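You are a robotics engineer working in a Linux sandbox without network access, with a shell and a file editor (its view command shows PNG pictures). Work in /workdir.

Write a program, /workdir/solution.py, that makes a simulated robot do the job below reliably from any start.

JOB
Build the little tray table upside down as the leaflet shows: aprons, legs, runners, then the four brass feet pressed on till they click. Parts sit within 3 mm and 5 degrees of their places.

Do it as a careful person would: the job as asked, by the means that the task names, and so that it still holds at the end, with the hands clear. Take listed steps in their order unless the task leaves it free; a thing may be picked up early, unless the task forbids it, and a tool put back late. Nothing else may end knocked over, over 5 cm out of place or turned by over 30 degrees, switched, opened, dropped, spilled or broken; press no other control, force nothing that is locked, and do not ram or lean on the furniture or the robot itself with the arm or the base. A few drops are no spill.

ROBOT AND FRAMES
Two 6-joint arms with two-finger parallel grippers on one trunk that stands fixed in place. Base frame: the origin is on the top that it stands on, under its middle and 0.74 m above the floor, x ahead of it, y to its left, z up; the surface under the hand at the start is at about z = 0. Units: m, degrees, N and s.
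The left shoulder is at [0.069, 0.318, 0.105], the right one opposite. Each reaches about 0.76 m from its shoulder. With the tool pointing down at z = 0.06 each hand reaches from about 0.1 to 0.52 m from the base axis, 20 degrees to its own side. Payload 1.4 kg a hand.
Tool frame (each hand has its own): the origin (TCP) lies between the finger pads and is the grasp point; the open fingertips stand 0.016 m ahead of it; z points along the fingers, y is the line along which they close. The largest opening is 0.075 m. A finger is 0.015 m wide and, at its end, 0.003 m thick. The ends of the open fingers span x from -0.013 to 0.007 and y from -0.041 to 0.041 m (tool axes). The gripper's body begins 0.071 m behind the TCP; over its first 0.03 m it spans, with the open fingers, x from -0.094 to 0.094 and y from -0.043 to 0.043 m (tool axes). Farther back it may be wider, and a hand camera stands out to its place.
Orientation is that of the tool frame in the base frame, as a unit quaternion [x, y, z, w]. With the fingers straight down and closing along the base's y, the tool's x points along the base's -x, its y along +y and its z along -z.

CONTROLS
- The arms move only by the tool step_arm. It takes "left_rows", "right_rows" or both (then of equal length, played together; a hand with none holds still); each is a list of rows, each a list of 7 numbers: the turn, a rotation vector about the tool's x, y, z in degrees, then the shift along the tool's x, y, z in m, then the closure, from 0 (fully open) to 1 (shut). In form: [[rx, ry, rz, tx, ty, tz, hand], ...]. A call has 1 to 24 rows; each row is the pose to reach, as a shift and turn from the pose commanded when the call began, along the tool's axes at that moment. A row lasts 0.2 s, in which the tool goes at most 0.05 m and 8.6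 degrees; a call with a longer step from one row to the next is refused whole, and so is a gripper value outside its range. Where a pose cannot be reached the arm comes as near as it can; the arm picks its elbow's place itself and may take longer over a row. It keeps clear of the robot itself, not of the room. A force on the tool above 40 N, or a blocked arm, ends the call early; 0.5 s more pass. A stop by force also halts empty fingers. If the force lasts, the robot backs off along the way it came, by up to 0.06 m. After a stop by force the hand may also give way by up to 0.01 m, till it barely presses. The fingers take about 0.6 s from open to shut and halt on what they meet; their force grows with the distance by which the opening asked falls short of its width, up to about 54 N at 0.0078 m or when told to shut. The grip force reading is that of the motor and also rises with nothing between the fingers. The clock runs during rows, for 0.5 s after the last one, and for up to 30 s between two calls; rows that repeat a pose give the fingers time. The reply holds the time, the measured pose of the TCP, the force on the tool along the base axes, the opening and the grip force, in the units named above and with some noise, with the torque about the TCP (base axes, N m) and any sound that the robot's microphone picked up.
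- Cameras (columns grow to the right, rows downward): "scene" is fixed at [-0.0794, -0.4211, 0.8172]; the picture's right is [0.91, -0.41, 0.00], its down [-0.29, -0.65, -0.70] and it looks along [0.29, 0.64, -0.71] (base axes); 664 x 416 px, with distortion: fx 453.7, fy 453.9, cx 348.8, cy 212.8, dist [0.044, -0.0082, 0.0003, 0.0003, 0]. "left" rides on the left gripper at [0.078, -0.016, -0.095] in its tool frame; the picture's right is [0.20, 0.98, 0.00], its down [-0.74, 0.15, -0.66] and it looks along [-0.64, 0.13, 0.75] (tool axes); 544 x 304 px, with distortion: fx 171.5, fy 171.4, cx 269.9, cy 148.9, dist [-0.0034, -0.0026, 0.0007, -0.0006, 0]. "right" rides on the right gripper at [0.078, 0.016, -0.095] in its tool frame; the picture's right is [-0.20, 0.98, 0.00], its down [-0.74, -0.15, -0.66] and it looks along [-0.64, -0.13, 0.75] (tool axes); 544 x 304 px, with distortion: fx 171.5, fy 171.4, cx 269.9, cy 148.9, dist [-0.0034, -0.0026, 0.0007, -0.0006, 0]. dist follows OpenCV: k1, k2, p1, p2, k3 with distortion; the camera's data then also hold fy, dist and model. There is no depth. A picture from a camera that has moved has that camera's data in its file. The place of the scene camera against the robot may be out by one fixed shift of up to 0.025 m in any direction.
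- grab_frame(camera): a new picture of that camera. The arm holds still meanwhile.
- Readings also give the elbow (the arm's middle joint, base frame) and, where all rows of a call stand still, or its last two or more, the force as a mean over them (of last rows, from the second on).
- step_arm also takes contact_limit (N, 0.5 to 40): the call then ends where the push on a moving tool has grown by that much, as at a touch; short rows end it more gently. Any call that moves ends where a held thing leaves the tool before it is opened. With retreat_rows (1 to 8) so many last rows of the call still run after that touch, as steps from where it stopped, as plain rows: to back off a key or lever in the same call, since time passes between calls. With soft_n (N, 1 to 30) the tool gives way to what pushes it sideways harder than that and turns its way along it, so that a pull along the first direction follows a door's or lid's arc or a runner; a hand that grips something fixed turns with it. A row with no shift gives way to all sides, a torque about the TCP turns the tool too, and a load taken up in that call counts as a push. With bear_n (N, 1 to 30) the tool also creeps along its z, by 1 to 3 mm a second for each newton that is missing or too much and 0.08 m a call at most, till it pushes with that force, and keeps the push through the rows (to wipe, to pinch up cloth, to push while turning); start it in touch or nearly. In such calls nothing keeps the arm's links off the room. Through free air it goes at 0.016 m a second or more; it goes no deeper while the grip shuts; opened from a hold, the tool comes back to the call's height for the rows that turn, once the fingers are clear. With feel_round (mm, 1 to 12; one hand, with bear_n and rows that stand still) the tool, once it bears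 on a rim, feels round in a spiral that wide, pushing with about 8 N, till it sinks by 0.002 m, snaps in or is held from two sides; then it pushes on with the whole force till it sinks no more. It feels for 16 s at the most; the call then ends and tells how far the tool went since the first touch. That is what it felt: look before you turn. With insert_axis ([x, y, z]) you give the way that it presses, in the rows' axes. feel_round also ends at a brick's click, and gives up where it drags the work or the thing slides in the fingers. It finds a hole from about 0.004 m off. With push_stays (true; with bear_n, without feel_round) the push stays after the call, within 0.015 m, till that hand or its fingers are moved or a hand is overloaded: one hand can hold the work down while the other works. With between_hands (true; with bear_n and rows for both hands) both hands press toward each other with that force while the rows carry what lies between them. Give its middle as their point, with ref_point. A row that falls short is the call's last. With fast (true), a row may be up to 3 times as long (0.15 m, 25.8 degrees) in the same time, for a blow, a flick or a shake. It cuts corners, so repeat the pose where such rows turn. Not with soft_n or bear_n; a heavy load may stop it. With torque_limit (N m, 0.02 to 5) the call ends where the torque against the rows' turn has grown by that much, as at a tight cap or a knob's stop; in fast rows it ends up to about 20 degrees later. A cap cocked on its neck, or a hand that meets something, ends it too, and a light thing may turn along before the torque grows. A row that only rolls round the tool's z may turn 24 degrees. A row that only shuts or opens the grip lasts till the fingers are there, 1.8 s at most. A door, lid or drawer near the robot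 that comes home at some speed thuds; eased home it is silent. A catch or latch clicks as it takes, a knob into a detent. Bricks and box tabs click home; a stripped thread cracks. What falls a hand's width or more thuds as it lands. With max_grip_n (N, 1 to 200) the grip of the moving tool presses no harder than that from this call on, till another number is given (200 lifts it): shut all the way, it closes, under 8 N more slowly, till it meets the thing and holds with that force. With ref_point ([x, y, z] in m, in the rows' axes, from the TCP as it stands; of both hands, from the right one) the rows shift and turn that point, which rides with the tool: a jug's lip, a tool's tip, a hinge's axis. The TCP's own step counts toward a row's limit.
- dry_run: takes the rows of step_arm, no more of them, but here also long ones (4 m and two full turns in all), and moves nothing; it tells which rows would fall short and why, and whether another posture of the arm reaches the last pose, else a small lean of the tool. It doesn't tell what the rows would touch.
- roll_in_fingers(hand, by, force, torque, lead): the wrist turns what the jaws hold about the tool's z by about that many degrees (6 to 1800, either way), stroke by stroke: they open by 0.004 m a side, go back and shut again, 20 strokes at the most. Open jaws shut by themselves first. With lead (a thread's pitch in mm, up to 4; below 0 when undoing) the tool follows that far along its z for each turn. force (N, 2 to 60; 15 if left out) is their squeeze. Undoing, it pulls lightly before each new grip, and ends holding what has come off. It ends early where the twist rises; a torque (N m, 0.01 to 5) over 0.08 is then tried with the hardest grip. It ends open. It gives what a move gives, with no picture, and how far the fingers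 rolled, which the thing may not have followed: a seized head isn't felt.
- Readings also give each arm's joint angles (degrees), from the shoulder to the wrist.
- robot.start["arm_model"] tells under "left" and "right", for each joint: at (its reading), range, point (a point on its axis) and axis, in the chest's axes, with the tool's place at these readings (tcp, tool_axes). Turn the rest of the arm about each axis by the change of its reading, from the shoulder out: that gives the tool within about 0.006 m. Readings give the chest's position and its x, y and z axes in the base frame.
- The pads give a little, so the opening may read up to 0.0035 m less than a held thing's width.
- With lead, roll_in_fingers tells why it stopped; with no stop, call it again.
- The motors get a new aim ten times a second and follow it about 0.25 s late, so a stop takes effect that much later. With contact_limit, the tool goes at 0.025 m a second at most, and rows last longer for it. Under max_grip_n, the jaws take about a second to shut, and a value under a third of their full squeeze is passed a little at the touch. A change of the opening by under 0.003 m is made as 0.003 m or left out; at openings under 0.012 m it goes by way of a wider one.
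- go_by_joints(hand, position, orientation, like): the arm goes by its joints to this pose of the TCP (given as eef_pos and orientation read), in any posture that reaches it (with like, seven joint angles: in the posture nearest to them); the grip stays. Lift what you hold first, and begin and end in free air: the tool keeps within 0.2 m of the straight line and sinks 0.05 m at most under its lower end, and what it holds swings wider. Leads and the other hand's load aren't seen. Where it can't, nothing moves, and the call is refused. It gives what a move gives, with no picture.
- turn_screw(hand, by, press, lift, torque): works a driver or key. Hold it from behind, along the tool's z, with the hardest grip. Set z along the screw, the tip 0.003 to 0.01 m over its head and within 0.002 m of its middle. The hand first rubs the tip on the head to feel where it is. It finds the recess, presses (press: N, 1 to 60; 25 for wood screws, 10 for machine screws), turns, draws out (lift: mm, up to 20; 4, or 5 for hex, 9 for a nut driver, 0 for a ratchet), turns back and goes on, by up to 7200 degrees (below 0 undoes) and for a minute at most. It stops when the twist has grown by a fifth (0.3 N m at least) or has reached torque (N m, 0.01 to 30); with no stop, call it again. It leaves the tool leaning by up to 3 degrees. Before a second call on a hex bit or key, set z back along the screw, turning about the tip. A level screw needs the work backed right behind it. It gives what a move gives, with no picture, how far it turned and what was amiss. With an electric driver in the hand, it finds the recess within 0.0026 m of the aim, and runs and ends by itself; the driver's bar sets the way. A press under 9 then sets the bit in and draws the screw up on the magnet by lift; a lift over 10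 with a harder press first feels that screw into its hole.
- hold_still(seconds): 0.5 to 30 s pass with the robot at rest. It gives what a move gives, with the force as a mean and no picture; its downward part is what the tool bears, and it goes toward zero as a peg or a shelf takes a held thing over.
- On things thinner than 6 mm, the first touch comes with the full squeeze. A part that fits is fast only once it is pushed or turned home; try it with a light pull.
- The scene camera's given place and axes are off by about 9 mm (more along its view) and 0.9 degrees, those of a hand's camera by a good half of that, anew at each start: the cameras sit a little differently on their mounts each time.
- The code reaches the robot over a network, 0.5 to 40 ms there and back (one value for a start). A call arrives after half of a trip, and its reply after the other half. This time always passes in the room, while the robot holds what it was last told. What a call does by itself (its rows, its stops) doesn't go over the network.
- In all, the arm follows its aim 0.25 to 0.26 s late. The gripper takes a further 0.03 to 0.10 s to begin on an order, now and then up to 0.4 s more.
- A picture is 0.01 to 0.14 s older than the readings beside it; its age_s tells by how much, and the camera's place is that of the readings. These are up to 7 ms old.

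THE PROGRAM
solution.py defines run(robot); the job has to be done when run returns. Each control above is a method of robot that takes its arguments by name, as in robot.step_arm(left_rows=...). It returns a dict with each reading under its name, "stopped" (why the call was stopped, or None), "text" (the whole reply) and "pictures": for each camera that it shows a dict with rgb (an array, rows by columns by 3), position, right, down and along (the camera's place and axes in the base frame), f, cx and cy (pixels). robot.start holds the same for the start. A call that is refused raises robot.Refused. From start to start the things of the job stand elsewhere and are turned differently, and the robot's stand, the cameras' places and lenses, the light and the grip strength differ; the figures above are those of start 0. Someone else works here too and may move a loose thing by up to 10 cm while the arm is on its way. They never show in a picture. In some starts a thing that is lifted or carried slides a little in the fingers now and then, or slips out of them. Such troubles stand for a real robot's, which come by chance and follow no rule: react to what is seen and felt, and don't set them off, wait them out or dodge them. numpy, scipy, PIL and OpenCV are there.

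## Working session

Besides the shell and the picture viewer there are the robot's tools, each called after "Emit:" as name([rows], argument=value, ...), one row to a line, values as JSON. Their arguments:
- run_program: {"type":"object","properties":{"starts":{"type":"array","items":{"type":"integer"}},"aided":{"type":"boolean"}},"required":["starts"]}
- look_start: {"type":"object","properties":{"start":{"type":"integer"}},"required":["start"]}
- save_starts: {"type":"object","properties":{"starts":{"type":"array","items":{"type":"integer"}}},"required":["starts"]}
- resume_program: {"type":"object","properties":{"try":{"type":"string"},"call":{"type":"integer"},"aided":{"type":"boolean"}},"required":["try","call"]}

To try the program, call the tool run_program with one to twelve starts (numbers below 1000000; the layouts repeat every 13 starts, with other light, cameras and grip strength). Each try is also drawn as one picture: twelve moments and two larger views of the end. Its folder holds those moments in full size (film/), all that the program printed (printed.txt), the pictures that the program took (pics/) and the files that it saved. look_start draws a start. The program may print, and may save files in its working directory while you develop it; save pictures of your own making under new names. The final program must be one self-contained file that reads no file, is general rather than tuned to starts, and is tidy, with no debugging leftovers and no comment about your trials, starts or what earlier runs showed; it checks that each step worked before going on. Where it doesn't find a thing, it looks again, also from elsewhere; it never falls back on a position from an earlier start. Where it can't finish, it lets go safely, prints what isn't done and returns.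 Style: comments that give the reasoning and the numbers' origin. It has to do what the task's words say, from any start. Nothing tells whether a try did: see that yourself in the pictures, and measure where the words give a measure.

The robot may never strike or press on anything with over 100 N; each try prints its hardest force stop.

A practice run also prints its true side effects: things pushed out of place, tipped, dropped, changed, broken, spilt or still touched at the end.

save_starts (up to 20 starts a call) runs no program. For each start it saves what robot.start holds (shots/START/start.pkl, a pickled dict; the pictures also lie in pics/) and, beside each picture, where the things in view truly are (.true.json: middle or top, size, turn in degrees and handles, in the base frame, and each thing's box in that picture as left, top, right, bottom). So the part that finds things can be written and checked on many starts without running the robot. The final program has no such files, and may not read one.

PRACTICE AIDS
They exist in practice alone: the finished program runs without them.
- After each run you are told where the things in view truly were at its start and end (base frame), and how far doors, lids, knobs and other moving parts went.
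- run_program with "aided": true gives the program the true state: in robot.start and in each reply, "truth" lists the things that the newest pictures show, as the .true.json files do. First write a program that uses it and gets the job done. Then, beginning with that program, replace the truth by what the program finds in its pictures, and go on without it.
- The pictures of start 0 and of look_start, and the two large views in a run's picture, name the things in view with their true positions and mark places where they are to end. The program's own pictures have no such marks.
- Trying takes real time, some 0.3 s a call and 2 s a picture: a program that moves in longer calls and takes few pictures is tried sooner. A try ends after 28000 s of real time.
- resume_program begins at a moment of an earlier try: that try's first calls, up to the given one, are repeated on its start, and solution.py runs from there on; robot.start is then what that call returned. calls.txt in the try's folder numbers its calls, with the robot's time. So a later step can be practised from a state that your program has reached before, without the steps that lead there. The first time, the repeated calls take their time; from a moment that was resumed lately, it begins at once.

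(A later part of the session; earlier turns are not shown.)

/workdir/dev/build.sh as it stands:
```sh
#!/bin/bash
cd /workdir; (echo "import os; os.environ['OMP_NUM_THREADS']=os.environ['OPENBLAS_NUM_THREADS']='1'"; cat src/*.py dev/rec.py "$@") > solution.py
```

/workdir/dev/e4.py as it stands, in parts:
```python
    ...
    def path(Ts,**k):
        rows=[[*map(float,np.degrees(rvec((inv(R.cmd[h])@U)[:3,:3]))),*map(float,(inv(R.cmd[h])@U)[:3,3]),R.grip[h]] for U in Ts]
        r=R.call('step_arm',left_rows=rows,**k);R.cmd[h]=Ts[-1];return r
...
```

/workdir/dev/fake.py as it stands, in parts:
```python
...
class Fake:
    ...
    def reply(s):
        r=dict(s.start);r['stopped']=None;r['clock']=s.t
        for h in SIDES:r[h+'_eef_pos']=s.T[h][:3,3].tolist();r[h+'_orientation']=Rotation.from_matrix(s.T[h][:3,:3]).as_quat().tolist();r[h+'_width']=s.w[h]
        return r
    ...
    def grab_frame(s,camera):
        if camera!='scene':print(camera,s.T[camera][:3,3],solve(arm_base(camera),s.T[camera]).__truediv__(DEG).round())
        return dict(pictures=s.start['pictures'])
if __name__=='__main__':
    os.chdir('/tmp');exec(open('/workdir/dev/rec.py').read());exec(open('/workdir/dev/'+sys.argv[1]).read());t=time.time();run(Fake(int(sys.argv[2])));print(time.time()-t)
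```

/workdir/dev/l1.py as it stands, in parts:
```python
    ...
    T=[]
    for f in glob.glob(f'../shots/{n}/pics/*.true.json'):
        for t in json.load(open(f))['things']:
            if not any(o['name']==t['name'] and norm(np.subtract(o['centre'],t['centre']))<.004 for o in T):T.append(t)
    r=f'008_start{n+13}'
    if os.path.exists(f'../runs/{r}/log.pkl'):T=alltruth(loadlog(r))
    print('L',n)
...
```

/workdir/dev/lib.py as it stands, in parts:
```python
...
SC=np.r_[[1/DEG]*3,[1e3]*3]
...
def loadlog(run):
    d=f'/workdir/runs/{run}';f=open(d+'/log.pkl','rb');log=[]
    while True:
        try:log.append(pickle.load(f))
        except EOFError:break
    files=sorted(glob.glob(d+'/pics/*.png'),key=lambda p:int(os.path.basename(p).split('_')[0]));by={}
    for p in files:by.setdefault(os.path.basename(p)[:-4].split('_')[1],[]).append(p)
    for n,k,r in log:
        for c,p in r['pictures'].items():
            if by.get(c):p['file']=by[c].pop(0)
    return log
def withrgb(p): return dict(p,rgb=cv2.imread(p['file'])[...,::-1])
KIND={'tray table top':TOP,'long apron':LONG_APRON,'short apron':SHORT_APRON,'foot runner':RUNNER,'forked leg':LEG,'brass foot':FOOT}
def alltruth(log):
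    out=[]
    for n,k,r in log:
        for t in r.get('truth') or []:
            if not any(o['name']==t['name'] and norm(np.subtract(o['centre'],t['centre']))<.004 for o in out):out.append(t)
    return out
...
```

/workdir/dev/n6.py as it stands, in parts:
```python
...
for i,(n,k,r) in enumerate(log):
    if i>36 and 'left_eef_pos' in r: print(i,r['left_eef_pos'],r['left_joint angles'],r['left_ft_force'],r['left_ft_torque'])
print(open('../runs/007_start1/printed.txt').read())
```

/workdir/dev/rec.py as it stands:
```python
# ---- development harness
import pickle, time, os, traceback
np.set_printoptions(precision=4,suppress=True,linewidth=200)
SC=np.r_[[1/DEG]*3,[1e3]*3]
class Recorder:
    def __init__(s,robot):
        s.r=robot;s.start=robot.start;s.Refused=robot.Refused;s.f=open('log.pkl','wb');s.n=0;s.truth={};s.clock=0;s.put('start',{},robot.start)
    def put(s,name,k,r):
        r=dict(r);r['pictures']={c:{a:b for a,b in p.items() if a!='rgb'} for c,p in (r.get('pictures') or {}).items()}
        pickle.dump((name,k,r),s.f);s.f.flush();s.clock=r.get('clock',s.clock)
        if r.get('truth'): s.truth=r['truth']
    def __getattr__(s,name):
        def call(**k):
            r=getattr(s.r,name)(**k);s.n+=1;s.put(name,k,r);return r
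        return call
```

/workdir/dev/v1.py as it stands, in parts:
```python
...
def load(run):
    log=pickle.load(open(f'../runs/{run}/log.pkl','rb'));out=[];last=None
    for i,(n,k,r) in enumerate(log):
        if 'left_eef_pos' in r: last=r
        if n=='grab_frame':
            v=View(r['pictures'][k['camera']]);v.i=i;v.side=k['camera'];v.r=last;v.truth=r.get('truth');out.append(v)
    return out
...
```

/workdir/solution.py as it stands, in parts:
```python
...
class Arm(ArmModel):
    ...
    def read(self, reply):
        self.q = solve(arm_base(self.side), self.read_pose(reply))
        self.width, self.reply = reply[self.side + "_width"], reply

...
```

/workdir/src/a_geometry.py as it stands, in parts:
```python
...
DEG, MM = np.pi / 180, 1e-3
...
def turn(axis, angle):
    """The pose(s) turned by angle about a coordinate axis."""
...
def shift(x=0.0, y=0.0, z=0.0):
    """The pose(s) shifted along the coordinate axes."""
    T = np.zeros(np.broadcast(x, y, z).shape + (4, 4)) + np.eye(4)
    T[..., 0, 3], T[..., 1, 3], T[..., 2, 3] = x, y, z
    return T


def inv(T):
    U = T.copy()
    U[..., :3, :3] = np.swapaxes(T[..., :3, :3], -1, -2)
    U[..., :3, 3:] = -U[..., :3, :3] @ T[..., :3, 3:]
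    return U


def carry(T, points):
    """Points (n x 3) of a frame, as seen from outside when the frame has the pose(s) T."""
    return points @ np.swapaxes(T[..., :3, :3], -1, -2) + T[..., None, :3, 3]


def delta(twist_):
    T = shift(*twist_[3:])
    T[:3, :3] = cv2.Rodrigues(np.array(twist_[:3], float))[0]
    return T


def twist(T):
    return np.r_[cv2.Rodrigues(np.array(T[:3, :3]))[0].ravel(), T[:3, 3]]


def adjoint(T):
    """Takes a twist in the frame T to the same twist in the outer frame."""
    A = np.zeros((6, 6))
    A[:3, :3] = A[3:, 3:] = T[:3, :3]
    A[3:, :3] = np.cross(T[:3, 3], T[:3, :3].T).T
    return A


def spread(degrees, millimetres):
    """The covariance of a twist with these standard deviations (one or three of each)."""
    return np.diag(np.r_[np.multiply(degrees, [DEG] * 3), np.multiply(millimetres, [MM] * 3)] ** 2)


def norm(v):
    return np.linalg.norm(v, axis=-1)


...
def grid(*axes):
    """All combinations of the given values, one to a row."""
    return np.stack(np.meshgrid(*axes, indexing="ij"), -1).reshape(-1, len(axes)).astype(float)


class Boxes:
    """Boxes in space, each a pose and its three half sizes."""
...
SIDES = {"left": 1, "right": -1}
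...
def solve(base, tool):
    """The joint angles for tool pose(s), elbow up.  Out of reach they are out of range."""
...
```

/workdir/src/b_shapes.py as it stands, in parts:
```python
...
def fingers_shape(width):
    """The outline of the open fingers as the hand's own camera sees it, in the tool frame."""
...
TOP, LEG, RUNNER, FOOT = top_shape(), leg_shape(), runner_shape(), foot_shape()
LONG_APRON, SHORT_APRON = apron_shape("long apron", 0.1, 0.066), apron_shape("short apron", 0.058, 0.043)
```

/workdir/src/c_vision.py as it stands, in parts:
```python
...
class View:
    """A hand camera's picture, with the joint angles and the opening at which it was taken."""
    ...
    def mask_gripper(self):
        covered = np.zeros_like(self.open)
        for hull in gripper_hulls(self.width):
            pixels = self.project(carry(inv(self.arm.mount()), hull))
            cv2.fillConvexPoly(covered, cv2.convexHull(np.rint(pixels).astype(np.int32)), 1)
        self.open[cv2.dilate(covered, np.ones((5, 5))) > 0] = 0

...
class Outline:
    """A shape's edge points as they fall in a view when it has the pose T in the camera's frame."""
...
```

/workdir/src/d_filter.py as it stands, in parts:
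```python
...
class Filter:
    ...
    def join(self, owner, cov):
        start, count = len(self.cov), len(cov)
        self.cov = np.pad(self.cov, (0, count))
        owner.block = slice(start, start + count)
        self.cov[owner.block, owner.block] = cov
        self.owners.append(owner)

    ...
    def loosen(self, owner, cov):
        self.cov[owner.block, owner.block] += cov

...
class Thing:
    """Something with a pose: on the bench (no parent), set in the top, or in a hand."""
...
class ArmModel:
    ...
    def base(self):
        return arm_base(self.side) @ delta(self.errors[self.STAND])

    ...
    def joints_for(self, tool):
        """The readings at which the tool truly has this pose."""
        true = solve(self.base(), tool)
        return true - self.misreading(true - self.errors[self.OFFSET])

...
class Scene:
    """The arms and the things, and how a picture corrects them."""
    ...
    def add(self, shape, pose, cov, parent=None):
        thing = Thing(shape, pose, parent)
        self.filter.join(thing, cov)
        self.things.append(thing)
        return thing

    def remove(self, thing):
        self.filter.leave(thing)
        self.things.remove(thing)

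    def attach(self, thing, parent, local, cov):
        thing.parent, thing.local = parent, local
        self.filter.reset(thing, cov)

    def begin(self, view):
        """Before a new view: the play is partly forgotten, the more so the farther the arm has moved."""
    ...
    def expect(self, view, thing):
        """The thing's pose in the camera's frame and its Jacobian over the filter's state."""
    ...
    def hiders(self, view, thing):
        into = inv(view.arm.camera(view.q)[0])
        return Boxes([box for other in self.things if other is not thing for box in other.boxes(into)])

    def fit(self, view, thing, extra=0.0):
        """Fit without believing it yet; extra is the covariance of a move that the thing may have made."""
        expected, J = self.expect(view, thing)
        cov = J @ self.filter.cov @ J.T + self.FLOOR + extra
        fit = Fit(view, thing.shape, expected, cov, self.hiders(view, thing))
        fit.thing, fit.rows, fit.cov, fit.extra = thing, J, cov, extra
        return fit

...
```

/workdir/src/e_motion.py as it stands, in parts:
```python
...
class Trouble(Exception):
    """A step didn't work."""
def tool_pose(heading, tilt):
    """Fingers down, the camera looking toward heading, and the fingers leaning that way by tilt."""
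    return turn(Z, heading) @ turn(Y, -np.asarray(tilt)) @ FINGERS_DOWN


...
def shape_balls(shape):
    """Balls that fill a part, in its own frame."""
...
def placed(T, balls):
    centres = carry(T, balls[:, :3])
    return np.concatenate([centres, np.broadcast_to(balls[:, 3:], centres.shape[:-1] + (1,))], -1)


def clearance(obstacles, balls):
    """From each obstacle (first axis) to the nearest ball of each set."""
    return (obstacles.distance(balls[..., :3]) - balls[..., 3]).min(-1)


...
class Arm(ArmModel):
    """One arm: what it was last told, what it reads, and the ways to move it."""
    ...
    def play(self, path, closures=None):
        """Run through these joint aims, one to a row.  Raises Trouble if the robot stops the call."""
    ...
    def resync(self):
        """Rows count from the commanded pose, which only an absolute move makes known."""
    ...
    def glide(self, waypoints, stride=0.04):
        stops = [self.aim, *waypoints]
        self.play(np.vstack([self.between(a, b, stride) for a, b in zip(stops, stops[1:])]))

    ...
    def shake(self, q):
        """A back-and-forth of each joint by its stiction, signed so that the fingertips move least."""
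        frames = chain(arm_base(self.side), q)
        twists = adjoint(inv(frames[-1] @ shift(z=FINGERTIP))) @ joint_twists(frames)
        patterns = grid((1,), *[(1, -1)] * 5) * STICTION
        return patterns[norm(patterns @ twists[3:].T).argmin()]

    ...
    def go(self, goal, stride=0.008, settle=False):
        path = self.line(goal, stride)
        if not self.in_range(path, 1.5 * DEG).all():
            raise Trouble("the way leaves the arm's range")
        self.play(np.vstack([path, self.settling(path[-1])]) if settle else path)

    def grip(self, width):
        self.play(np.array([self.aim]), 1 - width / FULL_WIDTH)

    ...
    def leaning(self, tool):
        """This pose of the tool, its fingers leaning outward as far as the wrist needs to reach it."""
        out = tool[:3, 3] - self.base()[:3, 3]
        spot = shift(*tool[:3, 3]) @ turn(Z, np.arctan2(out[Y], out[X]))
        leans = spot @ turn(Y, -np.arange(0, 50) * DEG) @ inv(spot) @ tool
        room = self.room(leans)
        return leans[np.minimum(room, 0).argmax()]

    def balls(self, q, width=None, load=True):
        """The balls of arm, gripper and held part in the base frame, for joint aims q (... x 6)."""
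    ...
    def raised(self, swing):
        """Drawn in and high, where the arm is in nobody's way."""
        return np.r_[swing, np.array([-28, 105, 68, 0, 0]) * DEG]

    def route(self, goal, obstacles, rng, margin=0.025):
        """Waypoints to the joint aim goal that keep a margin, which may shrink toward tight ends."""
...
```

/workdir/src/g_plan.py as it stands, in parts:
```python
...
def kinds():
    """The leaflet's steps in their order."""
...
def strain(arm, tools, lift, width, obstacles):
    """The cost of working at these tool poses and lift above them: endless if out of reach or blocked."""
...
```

```bash
cd /workdir && cat >> src/g_plan.py <<'E'
class Move:
    """Which arm takes which part with which grasp, and where to: a place in the top, or a spot on the bench."""

    def __init__(self, cost, arm, part, grasp, goal, final):
        self.cost, self.arm, self.part, self.grasp, self.goal, self.final = cost, arm, part, grasp, goal, final


E
cat > src/h_work.py <<'E'
# ------------------------------------------------------------------------------------- the job

NUDGE = spread((1, 1, 3), (3, 3, 1.5))              # a part on the bench that isn't quite where it was seen
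TOP_NUDGE = spread((0, 0, 1), (2, 2, 0))
HOVER = 0.003


class Lost(Trouble):
    """A thing isn't where it was."""


class Job:
    def __init__(self, robot):
        self.robot, self.rng, self.kinds = robot, np.random.default_rng(0), kinds()
        self.arms = [Arm(robot, side) for side in SIDES]
        self.scene, self.top, self.leaflet = Scene(self.arms), None, []

    # What is in the way

    def obstacles(self, *skip):
        """The bench, the pole and the arms' feet, the leaflet, and all things but these."""
        boxes = [(shift(z=-1), (2, 2, 1)), (shift(), (0.025, 0.025, 1)), (shift(), (0.05, 0.05, 0.08))]
        boxes += [(arm.base() @ shift(z=-0.05), (0.04, 0.04, 0.07)) for arm in self.arms]
        boxes += [box for thing in self.scene.things if thing not in skip for box in thing.boxes()]
        return boxes + self.leaflet

    def travel(self, arm, aim, floor=0.04):
        """Go round everything to a joint aim, above the trays and the basket."""
        other = self.arms[arm is self.arms[0]]
        boxes = self.obstacles(arm.held) + [(shift(), (2, 2, floor))]
        boxes += [(shift(*ball[:3]), [0.9 * ball[3]] * 3) for ball in other.balls(other.q) if ball[3] > 0.02]
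        arm.resync()
        arm.glide(arm.route(aim, Boxes(boxes), self.rng))

    def park(self, arm):
        aim = arm.raised(SIDES[arm.side] * 70 * DEG)
        if np.abs(arm.aim - aim).max() > 2 * DEG:
            self.travel(arm, aim, floor=0.075)

    # Looking

    def view(self, arm):
        view = View(self.robot.grab_frame(camera=arm.side)["pictures"][arm.side], arm, arm.width)
        arm.q = view.q
        return view

    def look(self, arm):
        """Take a picture, and measure the top and the held part in it."""
        view = self.view(arm)
        view.mask_gripper()
        self.scene.begin(view)
        view.top_seen = self.scene.observe(view, self.top, TOP_NUDGE, quality=0.55).good
        if arm.held:
            into = adjoint(inv(arm.held.local))
            self.scene.filter.loosen(arm.held, into @ spread((0.03, 0.1, 0.05), (0.1, 0.03, 0.1)) @ into.T)
            slide = into @ spread((0.3, 3, 3 if arm.held.shape is LEG else 0.3), (2, 0.3, 3)) @ into.T
            view.held_seen = self.scene.observe(view, arm.held, slide).good
        return view

    # Choosing the next move

    def loose(self, kind):
        return [thing for thing in self.scene.things if thing.shape is kind.shape and thing.parent is None]

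    def free_places(self, kind):
        taken = [thing.local[:3, 3] for thing in self.scene.things
                 if thing.shape is kind.shape and thing.parent is self.top]
        return [place for place in kind.places if all(norm(place[:3, 3] - spot) > 0.02 for spot in taken)]

    def choose(self, kind):
        """The easiest move for a part of this kind: into the table, or else to a spot for a new grasp."""
        def costs(arm, pose, lift, *skip):
            return strain(arm, pose @ kind.grasps, lift, kind.opening, Boxes(self.obstacles(*skip))) + kind.dislike

        def best(goals, final):
            for (arm, part), take in takes.items():
                for goal, put in goals[arm]:
                    total = take + put
                    k = np.unravel_index(total.argmin(), total.shape)
                    yield Move(total[k], arm, part, kind.grasps[k], goal, final)

        takes = {(arm, part): costs(arm, part.pose, 0.022, part) for arm in self.arms for part in self.loose(kind)}
        puts = {arm: [(place, costs(arm, self.top.pose @ place, kind.entry + HOVER).min(0))
                      for place in self.free_places(kind)] for arm in self.arms}
        moves = list(best(puts, True))
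        if min(move.cost for move in moves) > 6:
            stops = {arm: [] for arm in self.arms}
            for spot, doubt in self.spots(kind):
                there = {arm: costs(arm, spot, 0.022).min(0) for arm in self.arms}
                onward = min((there[arm] + put).min() for arm in self.arms for _, put in puts[arm])
                for arm in self.arms:
                    stops[arm].append((spot, there[arm] + onward + doubt + 2))
            moves += best(stops, False)
        move = min(moves, key=lambda move: move.cost)
        if move.cost == np.inf:
            raise Trouble(f"no {kind.shape.name} can be reached")
        return move

    def spots(self, kind):
        """Free spots on the bench between the arms."""
        x, y, yaw = grid((0.1,), np.arange(-0.1, 0.11, 0.05), (90 * DEG,) if kind.shape is not LEG else (0, 90 * DEG)).T
        poses = shift(x, y) @ turn(Z, yaw)
        gap = clearance(Boxes(self.obstacles()[1:]), placed(poses, shape_balls(kind.shape))).min(0)
        return [(pose, 0) for pose in poses[gap > 0.015]]

    # Picking

    def pick(self, kind, move):
        arm, part = move.arm, move.part
        self.park(self.arms[arm is self.arms[0]])
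        arm.grip(kind.opening)
        clear = 0.035 if kind.shape is LEG else 0.03
        for height in (0.08, clear, 0.0):
            goal = shift(z=height) @ part.pose @ move.grasp
            if height == 0.08:
                self.travel(arm, arm.joints_for(arm.leaning(goal)))
            else:
                arm.go(arm.leaning(goal), settle=True)
            if not self.scene.observe(self.look(arm), part, NUDGE, quality=0.3).good and height:
                raise Lost(f"a {kind.shape.name} isn't where it was")
        if norm((inv(part.pose @ move.grasp) @ arm.pose)[:3, 3]) > 0.001:
            arm.go(part.pose @ move.grasp, settle=True)
        local = inv(arm.pose) @ part.pose
        arm.grip(0)
        if abs(arm.width - kind.thickness + 0.0015) > 0.003:
            arm.grip(kind.opening)
            raise Lost(f"the fingers missed a {kind.shape.name}")
        # The pads centre the part and square it up.
        off = twist(local @ move.grasp) * (0, 1, 0, 1, 0, 1)
        local = delta(off) @ inv(move.grasp)
        into = adjoint(inv(local))
        self.scene.attach(part, arm, local, into @ spread((0.5, 1, 1.5 if kind.shape is LEG else 0.5), (0.7, 0.4, 0.7)) @ into.T)
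        arm.held = part
        start = arm.pose
        arm.go(shift(z=0.022) @ start)
        arm.go(arm.leaning(shift(z=0.04) @ start))
        self.look(arm)

    # Putting in

    def aim_for(self, arm, kind, pose):
        """Of the part's like poses there, the one that is easiest with the grasp as it now is."""
        cost = strain(arm, pose @ kind.turns @ inv(arm.held.local), kind.entry + HOVER, kind.opening,
                      Boxes(self.obstacles(arm.held)))
        if cost.min() == np.inf:
            raise Trouble("the place can't be reached with this grasp")
        return kind.turns[cost.argmin()]

    def offset(self, arm, place):
        """The held part's pose as seen from its place."""
        return inv(self.top.pose @ place) @ arm.held.pose

    def miss(self, arm, place):
        """How far the corners of the held part are to the side of their places."""
        half = arm.held.shape.boxes[0][1]
        corners = grid((half[X], -half[X]), (half[Y], -half[Y]), (0,))
        return norm((carry(self.offset(arm, place), corners) - corners)[:, :2]).max()

    def over(self, arm, place, height):
        return self.top.pose @ place @ shift(z=height) @ inv(arm.held.local)

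    def lower(self, arm, place, heights, sway=0.0):
        aims = np.array([arm.joints_for(self.over(arm, place @ shift(*sway * np.array([np.cos(k), np.sin(k)])), height))
                         for k, height in enumerate(heights)])
        aims += arm.shake(aims[0]) * 1.5 * (-1.0) ** np.arange(len(aims))[:, None]
        arm.play(np.vstack([aims, arm.joints_for(self.over(arm, place, heights[-1]))]))
        return self.offset(arm, place)[Z, 3]

    def insert(self, kind, move):
        arm = move.arm
        place = move.goal @ self.aim_for(arm, kind, self.top.pose @ move.goal)
        self.travel(arm, arm.joints_for(arm.leaning(self.over(arm, place, kind.entry + 0.03))))
        self.look(arm)
        level = kind.entry
        for attempt in range(6):
            for _ in range(3):
                arm.go(self.over(arm, place, level + HOVER), settle=True)
                note("read", twist(self.offset(arm, place)) * SC, (arm.q - arm.aim) / DEG)
                self.look(arm)
                note("seen", twist(self.offset(arm, place)) * SC, self.miss(arm, place) / MM)
                if self.miss(arm, place) < 0.0007:
                    break
            height = self.lower(arm, place, np.linspace(level + HOVER, level - 0.005, 12), attempt // 2 * 0.001)
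            note("lowered", twist(self.offset(arm, place)) * SC)
            if height < level - 0.002:
                height = self.lower(arm, place, np.linspace(level - 0.005, -0.005, 6 + int(level / 0.002)))
                note("down", twist(self.offset(arm, place)) * SC)
            self.look(arm)
            note("seen", twist(self.offset(arm, place)) * SC)
            height = self.offset(arm, place)[Z, 3]
            if height < 0.0015 or kind.shape is FOOT and height < level - 0.003:
                break
            level = kind.entry if height > kind.entry - 0.004 else height
        else:
            raise Trouble(f"a {kind.shape.name} won't go in")
        if kind.shape is FOOT:
            arm.clicked = False
            for depth in (0.01, 0.02, 0.03, 0.04):
                arm.go(self.over(arm, place, -depth), stride=0.003)
                note("press", twist(self.offset(arm, place)) * SC, arm.reply[arm.side + "_ft_force"], arm.clicked)
                if arm.clicked:
                    break
        self.release(arm, kind, self.top)

    def put_down(self, kind, move):
        arm = move.arm
        pose = move.goal @ self.aim_for(arm, kind, move.goal)
        self.travel(arm, arm.joints_for(arm.leaning(shift(z=0.04) @ pose @ inv(arm.held.local))))
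        self.look(arm)
        arm.go(shift(z=0.005) @ pose @ inv(arm.held.local))
        arm.go(shift(z=-0.003) @ pose @ inv(arm.held.local), stride=0.002, settle=True)
        note("put", twist(inv(pose) @ arm.held.pose) * SC)
        self.release(arm, kind, None)

    def release(self, arm, kind, parent):
        """Take the push off, open and rise."""
        part, pose = arm.held, arm.held.pose
        arm.glide([arm.q])
        arm.grip(kind.opening)
        arm.held = None
        self.scene.attach(part, parent, inv(parent.pose) @ pose if parent else pose, spread(1, 1))
        arm.go(arm.leaning(shift(z=0.03) @ arm.pose))
        self.scene.observe(self.look(arm), part, NUDGE)
        note("released", twist(part.local) * SC)

    def build(self):
        for kind in self.kinds:
            while self.free_places(kind):
                move = self.choose(kind)
                note("MOVE", kind.shape.name, move.arm.side, move.part.pose[:3, 3], move.goal[:3, 3], move.final, move.cost, twist(inv(tool_pose(0, 0)) @ move.grasp) * SC)
                self.pick(kind, move)
                (self.insert if move.final else self.put_down)(kind, move)
        for arm in self.arms:
            self.park(arm)


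E
cat >> dev/rec.py <<'E'
REC=None
def note(*a):
    print('%4d %6.1f'%(REC.n,REC.clock) if REC else '',*[np.round(x,2) if isinstance(x,(np.ndarray,float)) and np.abs(x).max()>.7 else x for x in a],flush=True)
_observe=Scene.observe
def observe(self,view,thing,*m,**k):
    f=_observe(self,view,thing,*m,**k)
    if REC and REC.verbose and f.points:
        print('        fit',thing.shape.name,'held' if isinstance(thing.parent,Arm) else '',f.points,'q%.2f s%.1f'%(f.quality,f.surprise),'MOVED' if np.any(f.extra) else '','' if f.good else 'BAD',(f.change*SC).round(1))
    if REC and f.points: pickle.dump((view.number,thing.shape.name,f.outline.pixel.astype('f4'),f.support.astype('f2'),f.pose,f.good),REC.fits);REC.fits.flush()
    return f
Scene.observe=observe
_view=Job.view
def view(self,arm):
    v=_view(self,arm);v.number=REC.pics=REC.pics+1
    if REC.verbose:print('      pic',v.number,arm.side,'w%.1f'%(arm.width*1e3))
    return v
Job.view=view
def record(robot):
    global REC
    REC=Recorder(robot);REC.verbose=False;REC.pics=0;REC.fits=open('fits.pkl','wb');return REC
E
cat > dev/x2.py <<'E'
KIND={'tray table top':TOP,'long apron':LONG_APRON,'short apron':SHORT_APRON,'foot runner':RUNNER,'forked leg':LEG,'brass foot':FOOT}
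def truepose(t,sign=1):
    return shift(*t['centre'])@turn(Z,t['yaw']*DEG)@turn(Y,sign*t.get('tilt',0)*DEG)@shift(z=-t['size'][2]/2)
def aided_survey(J):
    V=[];T={}
    def snap(a):
        v=J.view(a);V.append(v)
        for t in REC.truth:
            if not any(o['name']==t['name'] and norm(np.subtract(o['centre'],t['centre']))<.004 for o in T.values()):T[len(T)]=t
        return v
    for a in J.arms:
        a.glide([a.raised(a.q[0])]);a.resync();J.travel(a,a.raised(SIDES[a.side]*70*DEG),.125)
        J.scene.observe(snap(a),Thing(fingers_shape(.075),np.eye(4),a));a.grip(.004)
    for a in J.arms:
        s=SIDES[a.side]
        for r,z,tilt,azs in((.17,.18,12,range(75,-76,-50)),(.29,.18,16,range(-62,76,33))):
            for i,az in enumerate(azs):
                q=solve(a.base(),shift(.06,.3*s)@turn(Z,az*s*DEG)@shift(r,0,z)@tool_pose(0,tilt*DEG))
                q[5]=(-1)**i*30*DEG*s;q[4]=(-1)**i*-8*DEG*s
                J.travel(a,q,.125);snap(a)
        J.park(a)
    for v in V:v.mask_gripper()
    S=J.scene;T=list(T.values())
    J.top=S.add(TOP,truepose([t for t in T if t['name']=='tray table top'][0]),spread((.01,.01,1),(2,2,.1)))
    def vis(v,t):
        e,_=S.expect(v,t);return len(Outline(v,t.shape,e,S.hiders(v,t)))/(norm(e[:3,3])+.1)**2
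    V.sort(key=lambda v:-vis(v,J.top))
    for v in V:
        if vis(v,J.top)>400:S.begin(v);S.observe(v,J.top,quality=.6)
    for t in T:
        if t['name'] in KIND and KIND[t['name']] is not TOP:
            best=[]
            for sign in ((1,-1) if t['tilt'] else (1,)):
                p=S.add(KIND[t['name']],truepose(t,sign),spread((1,1,1),(3,3,1)));vs=sorted(V,key=lambda v:-vis(v,p))[:4]
                best.append((np.mean([S.fit(v,p).quality for v in vs]),sign));S.remove(p)
            p=S.add(KIND[t['name']],truepose(t,max(best)[1]),spread((1,1,1),(3,3,1)))
            for v in sorted(V,key=lambda v:-vis(v,p))[:3]:S.begin(v);S.observe(v,p)
    for t in T:
        if 'leaflet' in t['name']:
            P=shift(*t['centre'][:2])@turn(Z,t['yaw']*DEG)
            J.leaflet=[(P@shift(0,0,0)@shift(y=-.0965)@turn(X,-20*DEG)@shift(0,.04,.141),(.21,.04,.141))]
    note('surveyed',[t['name'] for t in T if t['name'] not in KIND],len(S.things))
def run(robot):
    robot=record(robot);J=Job(robot);aided_survey(J);robot.verbose=True
    try:J.build()
    except Trouble:traceback.print_exc(file=__import__('sys').stdout)
    robot.grab_frame(camera='scene')
E
cd dev; python3 - <<'E'
from lib import *
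for n in (13,15,19):
    for t in alltruth(loadlog(f'008_start{n}')):
        if t['name'] not in KIND:print({k:v for k,v in t.items() if k in('name','centre','size','yaw')})
E
grep -h -i leaflet ../runs/008_start13/*.txt | head -3; ls ../runs/008_start13
```

```text
{'name': 'patchwork cloth', 'centre': [0.329, -0.333, 0.024]}
{'name': 'leg tray', 'centre': [0.31, 0.545, 0.012], 'size': [0.29, 0.26, 0.023], 'yaw': -90.0}
{'name': 'flat bamboo basket', 'centre': [0.305, -0.345, 0.018], 'size': [0.24, 0.24, 0.035], 'yaw': -90.0}
{'name': 'apron tray', 'centre': [0.31, -0.065, 0.008], 'size': [0.25, 0.26, 0.015], 'yaw': -90.0}
{'name': 'tray table leaflet', 'centre': [0.584, 0.231, 0.133], 'size': [0.42, 0.193, 0.265], 'yaw': -86.0}
{'name': 'apron tray', 'centre': [0.31, -0.465, 0.008], 'size': [0.25, 0.26, 0.015], 'yaw': -90.0}
{'name': 'leg tray', 'centre': [0.302, 0.145, 0.012], 'size': [0.29, 0.26, 0.023], 'yaw': -90.0}
{'name': 'tray table leaflet', 'centre': [0.592, -0.102, 0.133], 'size': [0.42, 0.193, 0.265], 'yaw': -88.0}
{'name': 'tray table leaflet', 'centre': [0.554, -0.196, 0.133], 'size': [0.42, 0.193, 0.265], 'yaw': -91.0}
{'name': 'leg tray', 'centre': [0.26, 0.095, 0.012], 'size': [0.29, 0.26, 0.023], 'yaw': -90.0}
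{'name': 'apron tray', 'centre': [0.263, -0.528, 0.008], 'size': [0.25, 0.26, 0.015], 'yaw': -88.0}
{'name': 'patchwork cloth', 'centre': [0.279, -0.783, 0.024]}
{'name': 'flat bamboo basket', 'centre': [0.255, -0.795, 0.018], 'size': [0.24, 0.24, 0.035], 'yaw': -90.0}
calls.txt
film
film.png
log.pkl
pics
printed.txt
solution.py
```

```bash
cd /workdir/dev && cat > p1.py <<'E'
# the planner alone, on true poses
from fake import *
import json
def note(*a):pass
import lib;lib.note=note
def world(n):
    J=Job(Fake(n));r=f'008_start{n+13}'
    if os.path.exists(f'../runs/{r}/log.pkl'):T=alltruth(loadlog(r))
    else:
        T=[]
        for f in glob.glob(f'../shots/{n}/pics/*.true.json'):
            for t in json.load(open(f))['things']:
                if not any(o['name']==t['name'] and norm(np.subtract(o['centre'],t['centre']))<.004 for o in T):T.append(t)
    for t in T:
        if t['name'] in KIND:
            th=J.scene.add(KIND[t['name']],truepose(t),spread(1,1))
            if th.shape is TOP:J.top=th
        if 'leaflet' in t['name']:
            P=shift(*t['centre'][:2])@turn(Z,t['yaw']*DEG)
            J.leaflet=[(P@shift(y=-.0965)@turn(X,-20*DEG)@shift(0,.04,.141),(.21,.04,.141))]
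    return J
if __name__=='__main__':
  for n in map(int,sys.argv[1:]):
    J=world(n);t0=time.time();out=[]
    try:
      for kind in J.kinds:
        while J.free_places(kind):
            m=J.choose(kind);g=m.grasp
            tilt=np.degrees(np.arcsin(-g[2,0]));out.append('%s%s %s%.1f t%d'%(kind.shape.name[:2],'' if m.final else '*',m.arm.side[0],m.cost,round(tilt)))
            J.scene.attach(m.part,J.top if m.final else None,m.goal,spread(1,1))
    except Trouble as e:out.append(str(e))
    print(n,round(time.time()-t0),' | '.join(out))
E
python3 p1.py 0 1 2 3 4 5 6 7 8 9 10 11 12
```

```text
0 2 lo l1.2 t5 | lo l1.4 t10 | sh r1.1 t-5 | sh l4.3 t-20 | le l0.1 t-10 | le l0.2 t-5 | le l0.5 t-10 | le l1.1 t15 | ru l0.4 t5 | ru l0.4 t5 | fo l1.3 t5 | fo l1.3 t5 | fo l1.3 t5 | fo l1.4 t10
1 2 lo r1.1 t5 | lo r1.5 t10 | sh r1.0 t-5 | sh l2.8 t25 | le l0.1 t-5 | le l0.1 t-5 | le l0.3 t0 | le l0.6 t10 | ru l0.4 t5 | ru l0.9 t10 | fo l1.3 t5 | fo l2.2 t10 | fo l2.2 t5 | fo l2.6 t15
2 3 lo r1.0 t-5 | lo r1.0 t-5 | sh r1.1 t-5 | sh r1.1 t-5 | le l0.8 t-20 | le r1.0 t15 | le r2.1 t25 | le* l2.5 t-5 | le r0.4 t5 | ru r0.3 t-10 | ru r0.6 t5 | fo r1.2 t-10 | fo r2.2 t-25 | fo l2.5 t20 | fo r3.9 t25
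3 2 lo l1.5 t10 | lo l1.6 t0 | sh l1.2 t5 | sh l1.2 t5 | le l0.1 t-5 | le l0.3 t0 | le l0.6 t10 | le l1.2 t15 | ru l0.4 t5 | ru l0.4 t5 | fo l1.2 t5 | fo l1.3 t5 | fo l1.4 t10 | fo l2.3 t10
4 3 lo r1.0 t-5 | lo r1.0 t-5 | sh r1.0 t-5 | sh r1.0 t-5 | le l0.6 t-15 | le l1.0 t-20 | le r1.1 t15 | le r2.1 t-25 | ru r0.6 t-10 | ru r2.1 t0 | fo r1.3 t-10 | fo r1.5 t-10 | fo r2.0 t-15 | fo* l7.5 t-5 | fo r3.0 t10
5 2 lo r1.1 t5 | lo r1.6 t10 | sh r1.0 t-5 | sh l2.5 t20 | le l0.1 t-5 | le l0.1 t-5 | le l0.3 t0 | le l0.6 t10 | ru l0.4 t5 | ru l0.8 t10 | fo l1.3 t5 | fo l2.2 t5 | fo l2.3 t-15 | fo l2.6 t15
6 2 lo r1.0 t-5 | lo r1.0 t-5 | sh r1.0 t-5 | sh r1.0 t-5 | le r0.3 t5 | le r0.8 t10 | le l1.5 t-15 | le r3.2 t20 | ru r0.3 t-10 | ru l3.5 t30 | fo r1.1 t-10 | fo r2.3 t-5 | fo r2.4 t10 | fo r3.6 t25
7 2 lo r1.1 t0 | lo r1.5 t10 | sh r1.0 t-5 | sh l1.8 t15 | le l0.0 t-5 | le l0.1 t-5 | le l0.3 t5 | le l0.6 t10 | ru l0.4 t5 | ru l1.4 t15 | fo l1.2 t-10 | fo l2.2 t5 | fo l2.2 t5 | fo l2.6 t15
8 2 lo l1.2 t5 | lo l1.4 t10 | sh l2.1 t5 | sh l1.2 t5 | le l0.2 t-5 | le l0.3 t0 | le l0.6 t10 | le l1.0 t-15 | ru l0.6 t5 | ru l0.8 t10 | fo l1.2 t5 | fo l1.3 t5 | fo l1.4 t10 | fo l1.4 t5
9 2 lo l1.0 t0 | lo l1.1 t0 | sh l1.0 t-5 | sh l1.0 t0 | le l0.2 t-5 | le l0.2 t0 | le l0.5 t5 | le l1.1 t15 | ru l0.5 t5 | ru l0.5 t5 | fo l1.2 t5 | fo l1.2 t5 | fo l1.7 t10 | fo l2.7 t10
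10 2 lo r1.1 t0 | lo r1.5 t10 | sh r1.3 t-5 | sh l3.5 t30 | le l0.0 t-5 | le l0.1 t-5 | le l0.3 t5 | le l0.6 t10 | ru l0.4 t5 | ru l0.7 t10 | fo l1.2 t-15 | fo l2.2 t5 | fo l2.2 t5 | fo l2.6 t15
11 2 lo l1.2 t5 | lo l1.4 t10 | sh l1.1 t0 | sh l1.2 t5 | le l0.1 t-5 | le l0.3 t0 | le l0.5 t-10 | le l1.1 t15 | ru l0.4 t5 | ru l0.7 t5 | fo l1.2 t5 | fo l1.3 t5 | fo l2.2 t10 | fo l2.2 t5
12 2 lo l1.2 t5 | lo l1.5 t10 | sh l1.2 t5 | sh l1.3 t5 | le l0.1 t-5 | le l0.3 t0 | le l0.5 t-10 | le l1.1 t15 | ru l0.4 t5 | ru l0.6 t5 | fo l1.2 t5 | fo l1.3 t5 | fo l2.2 t10 | fo l2.3 t10
```

```bash
cd /workdir && bash dev/build.sh dev/x2.py && python3 -c "import ast;ast.parse(open('solution.py').read())"
```

```text
(no output)
```

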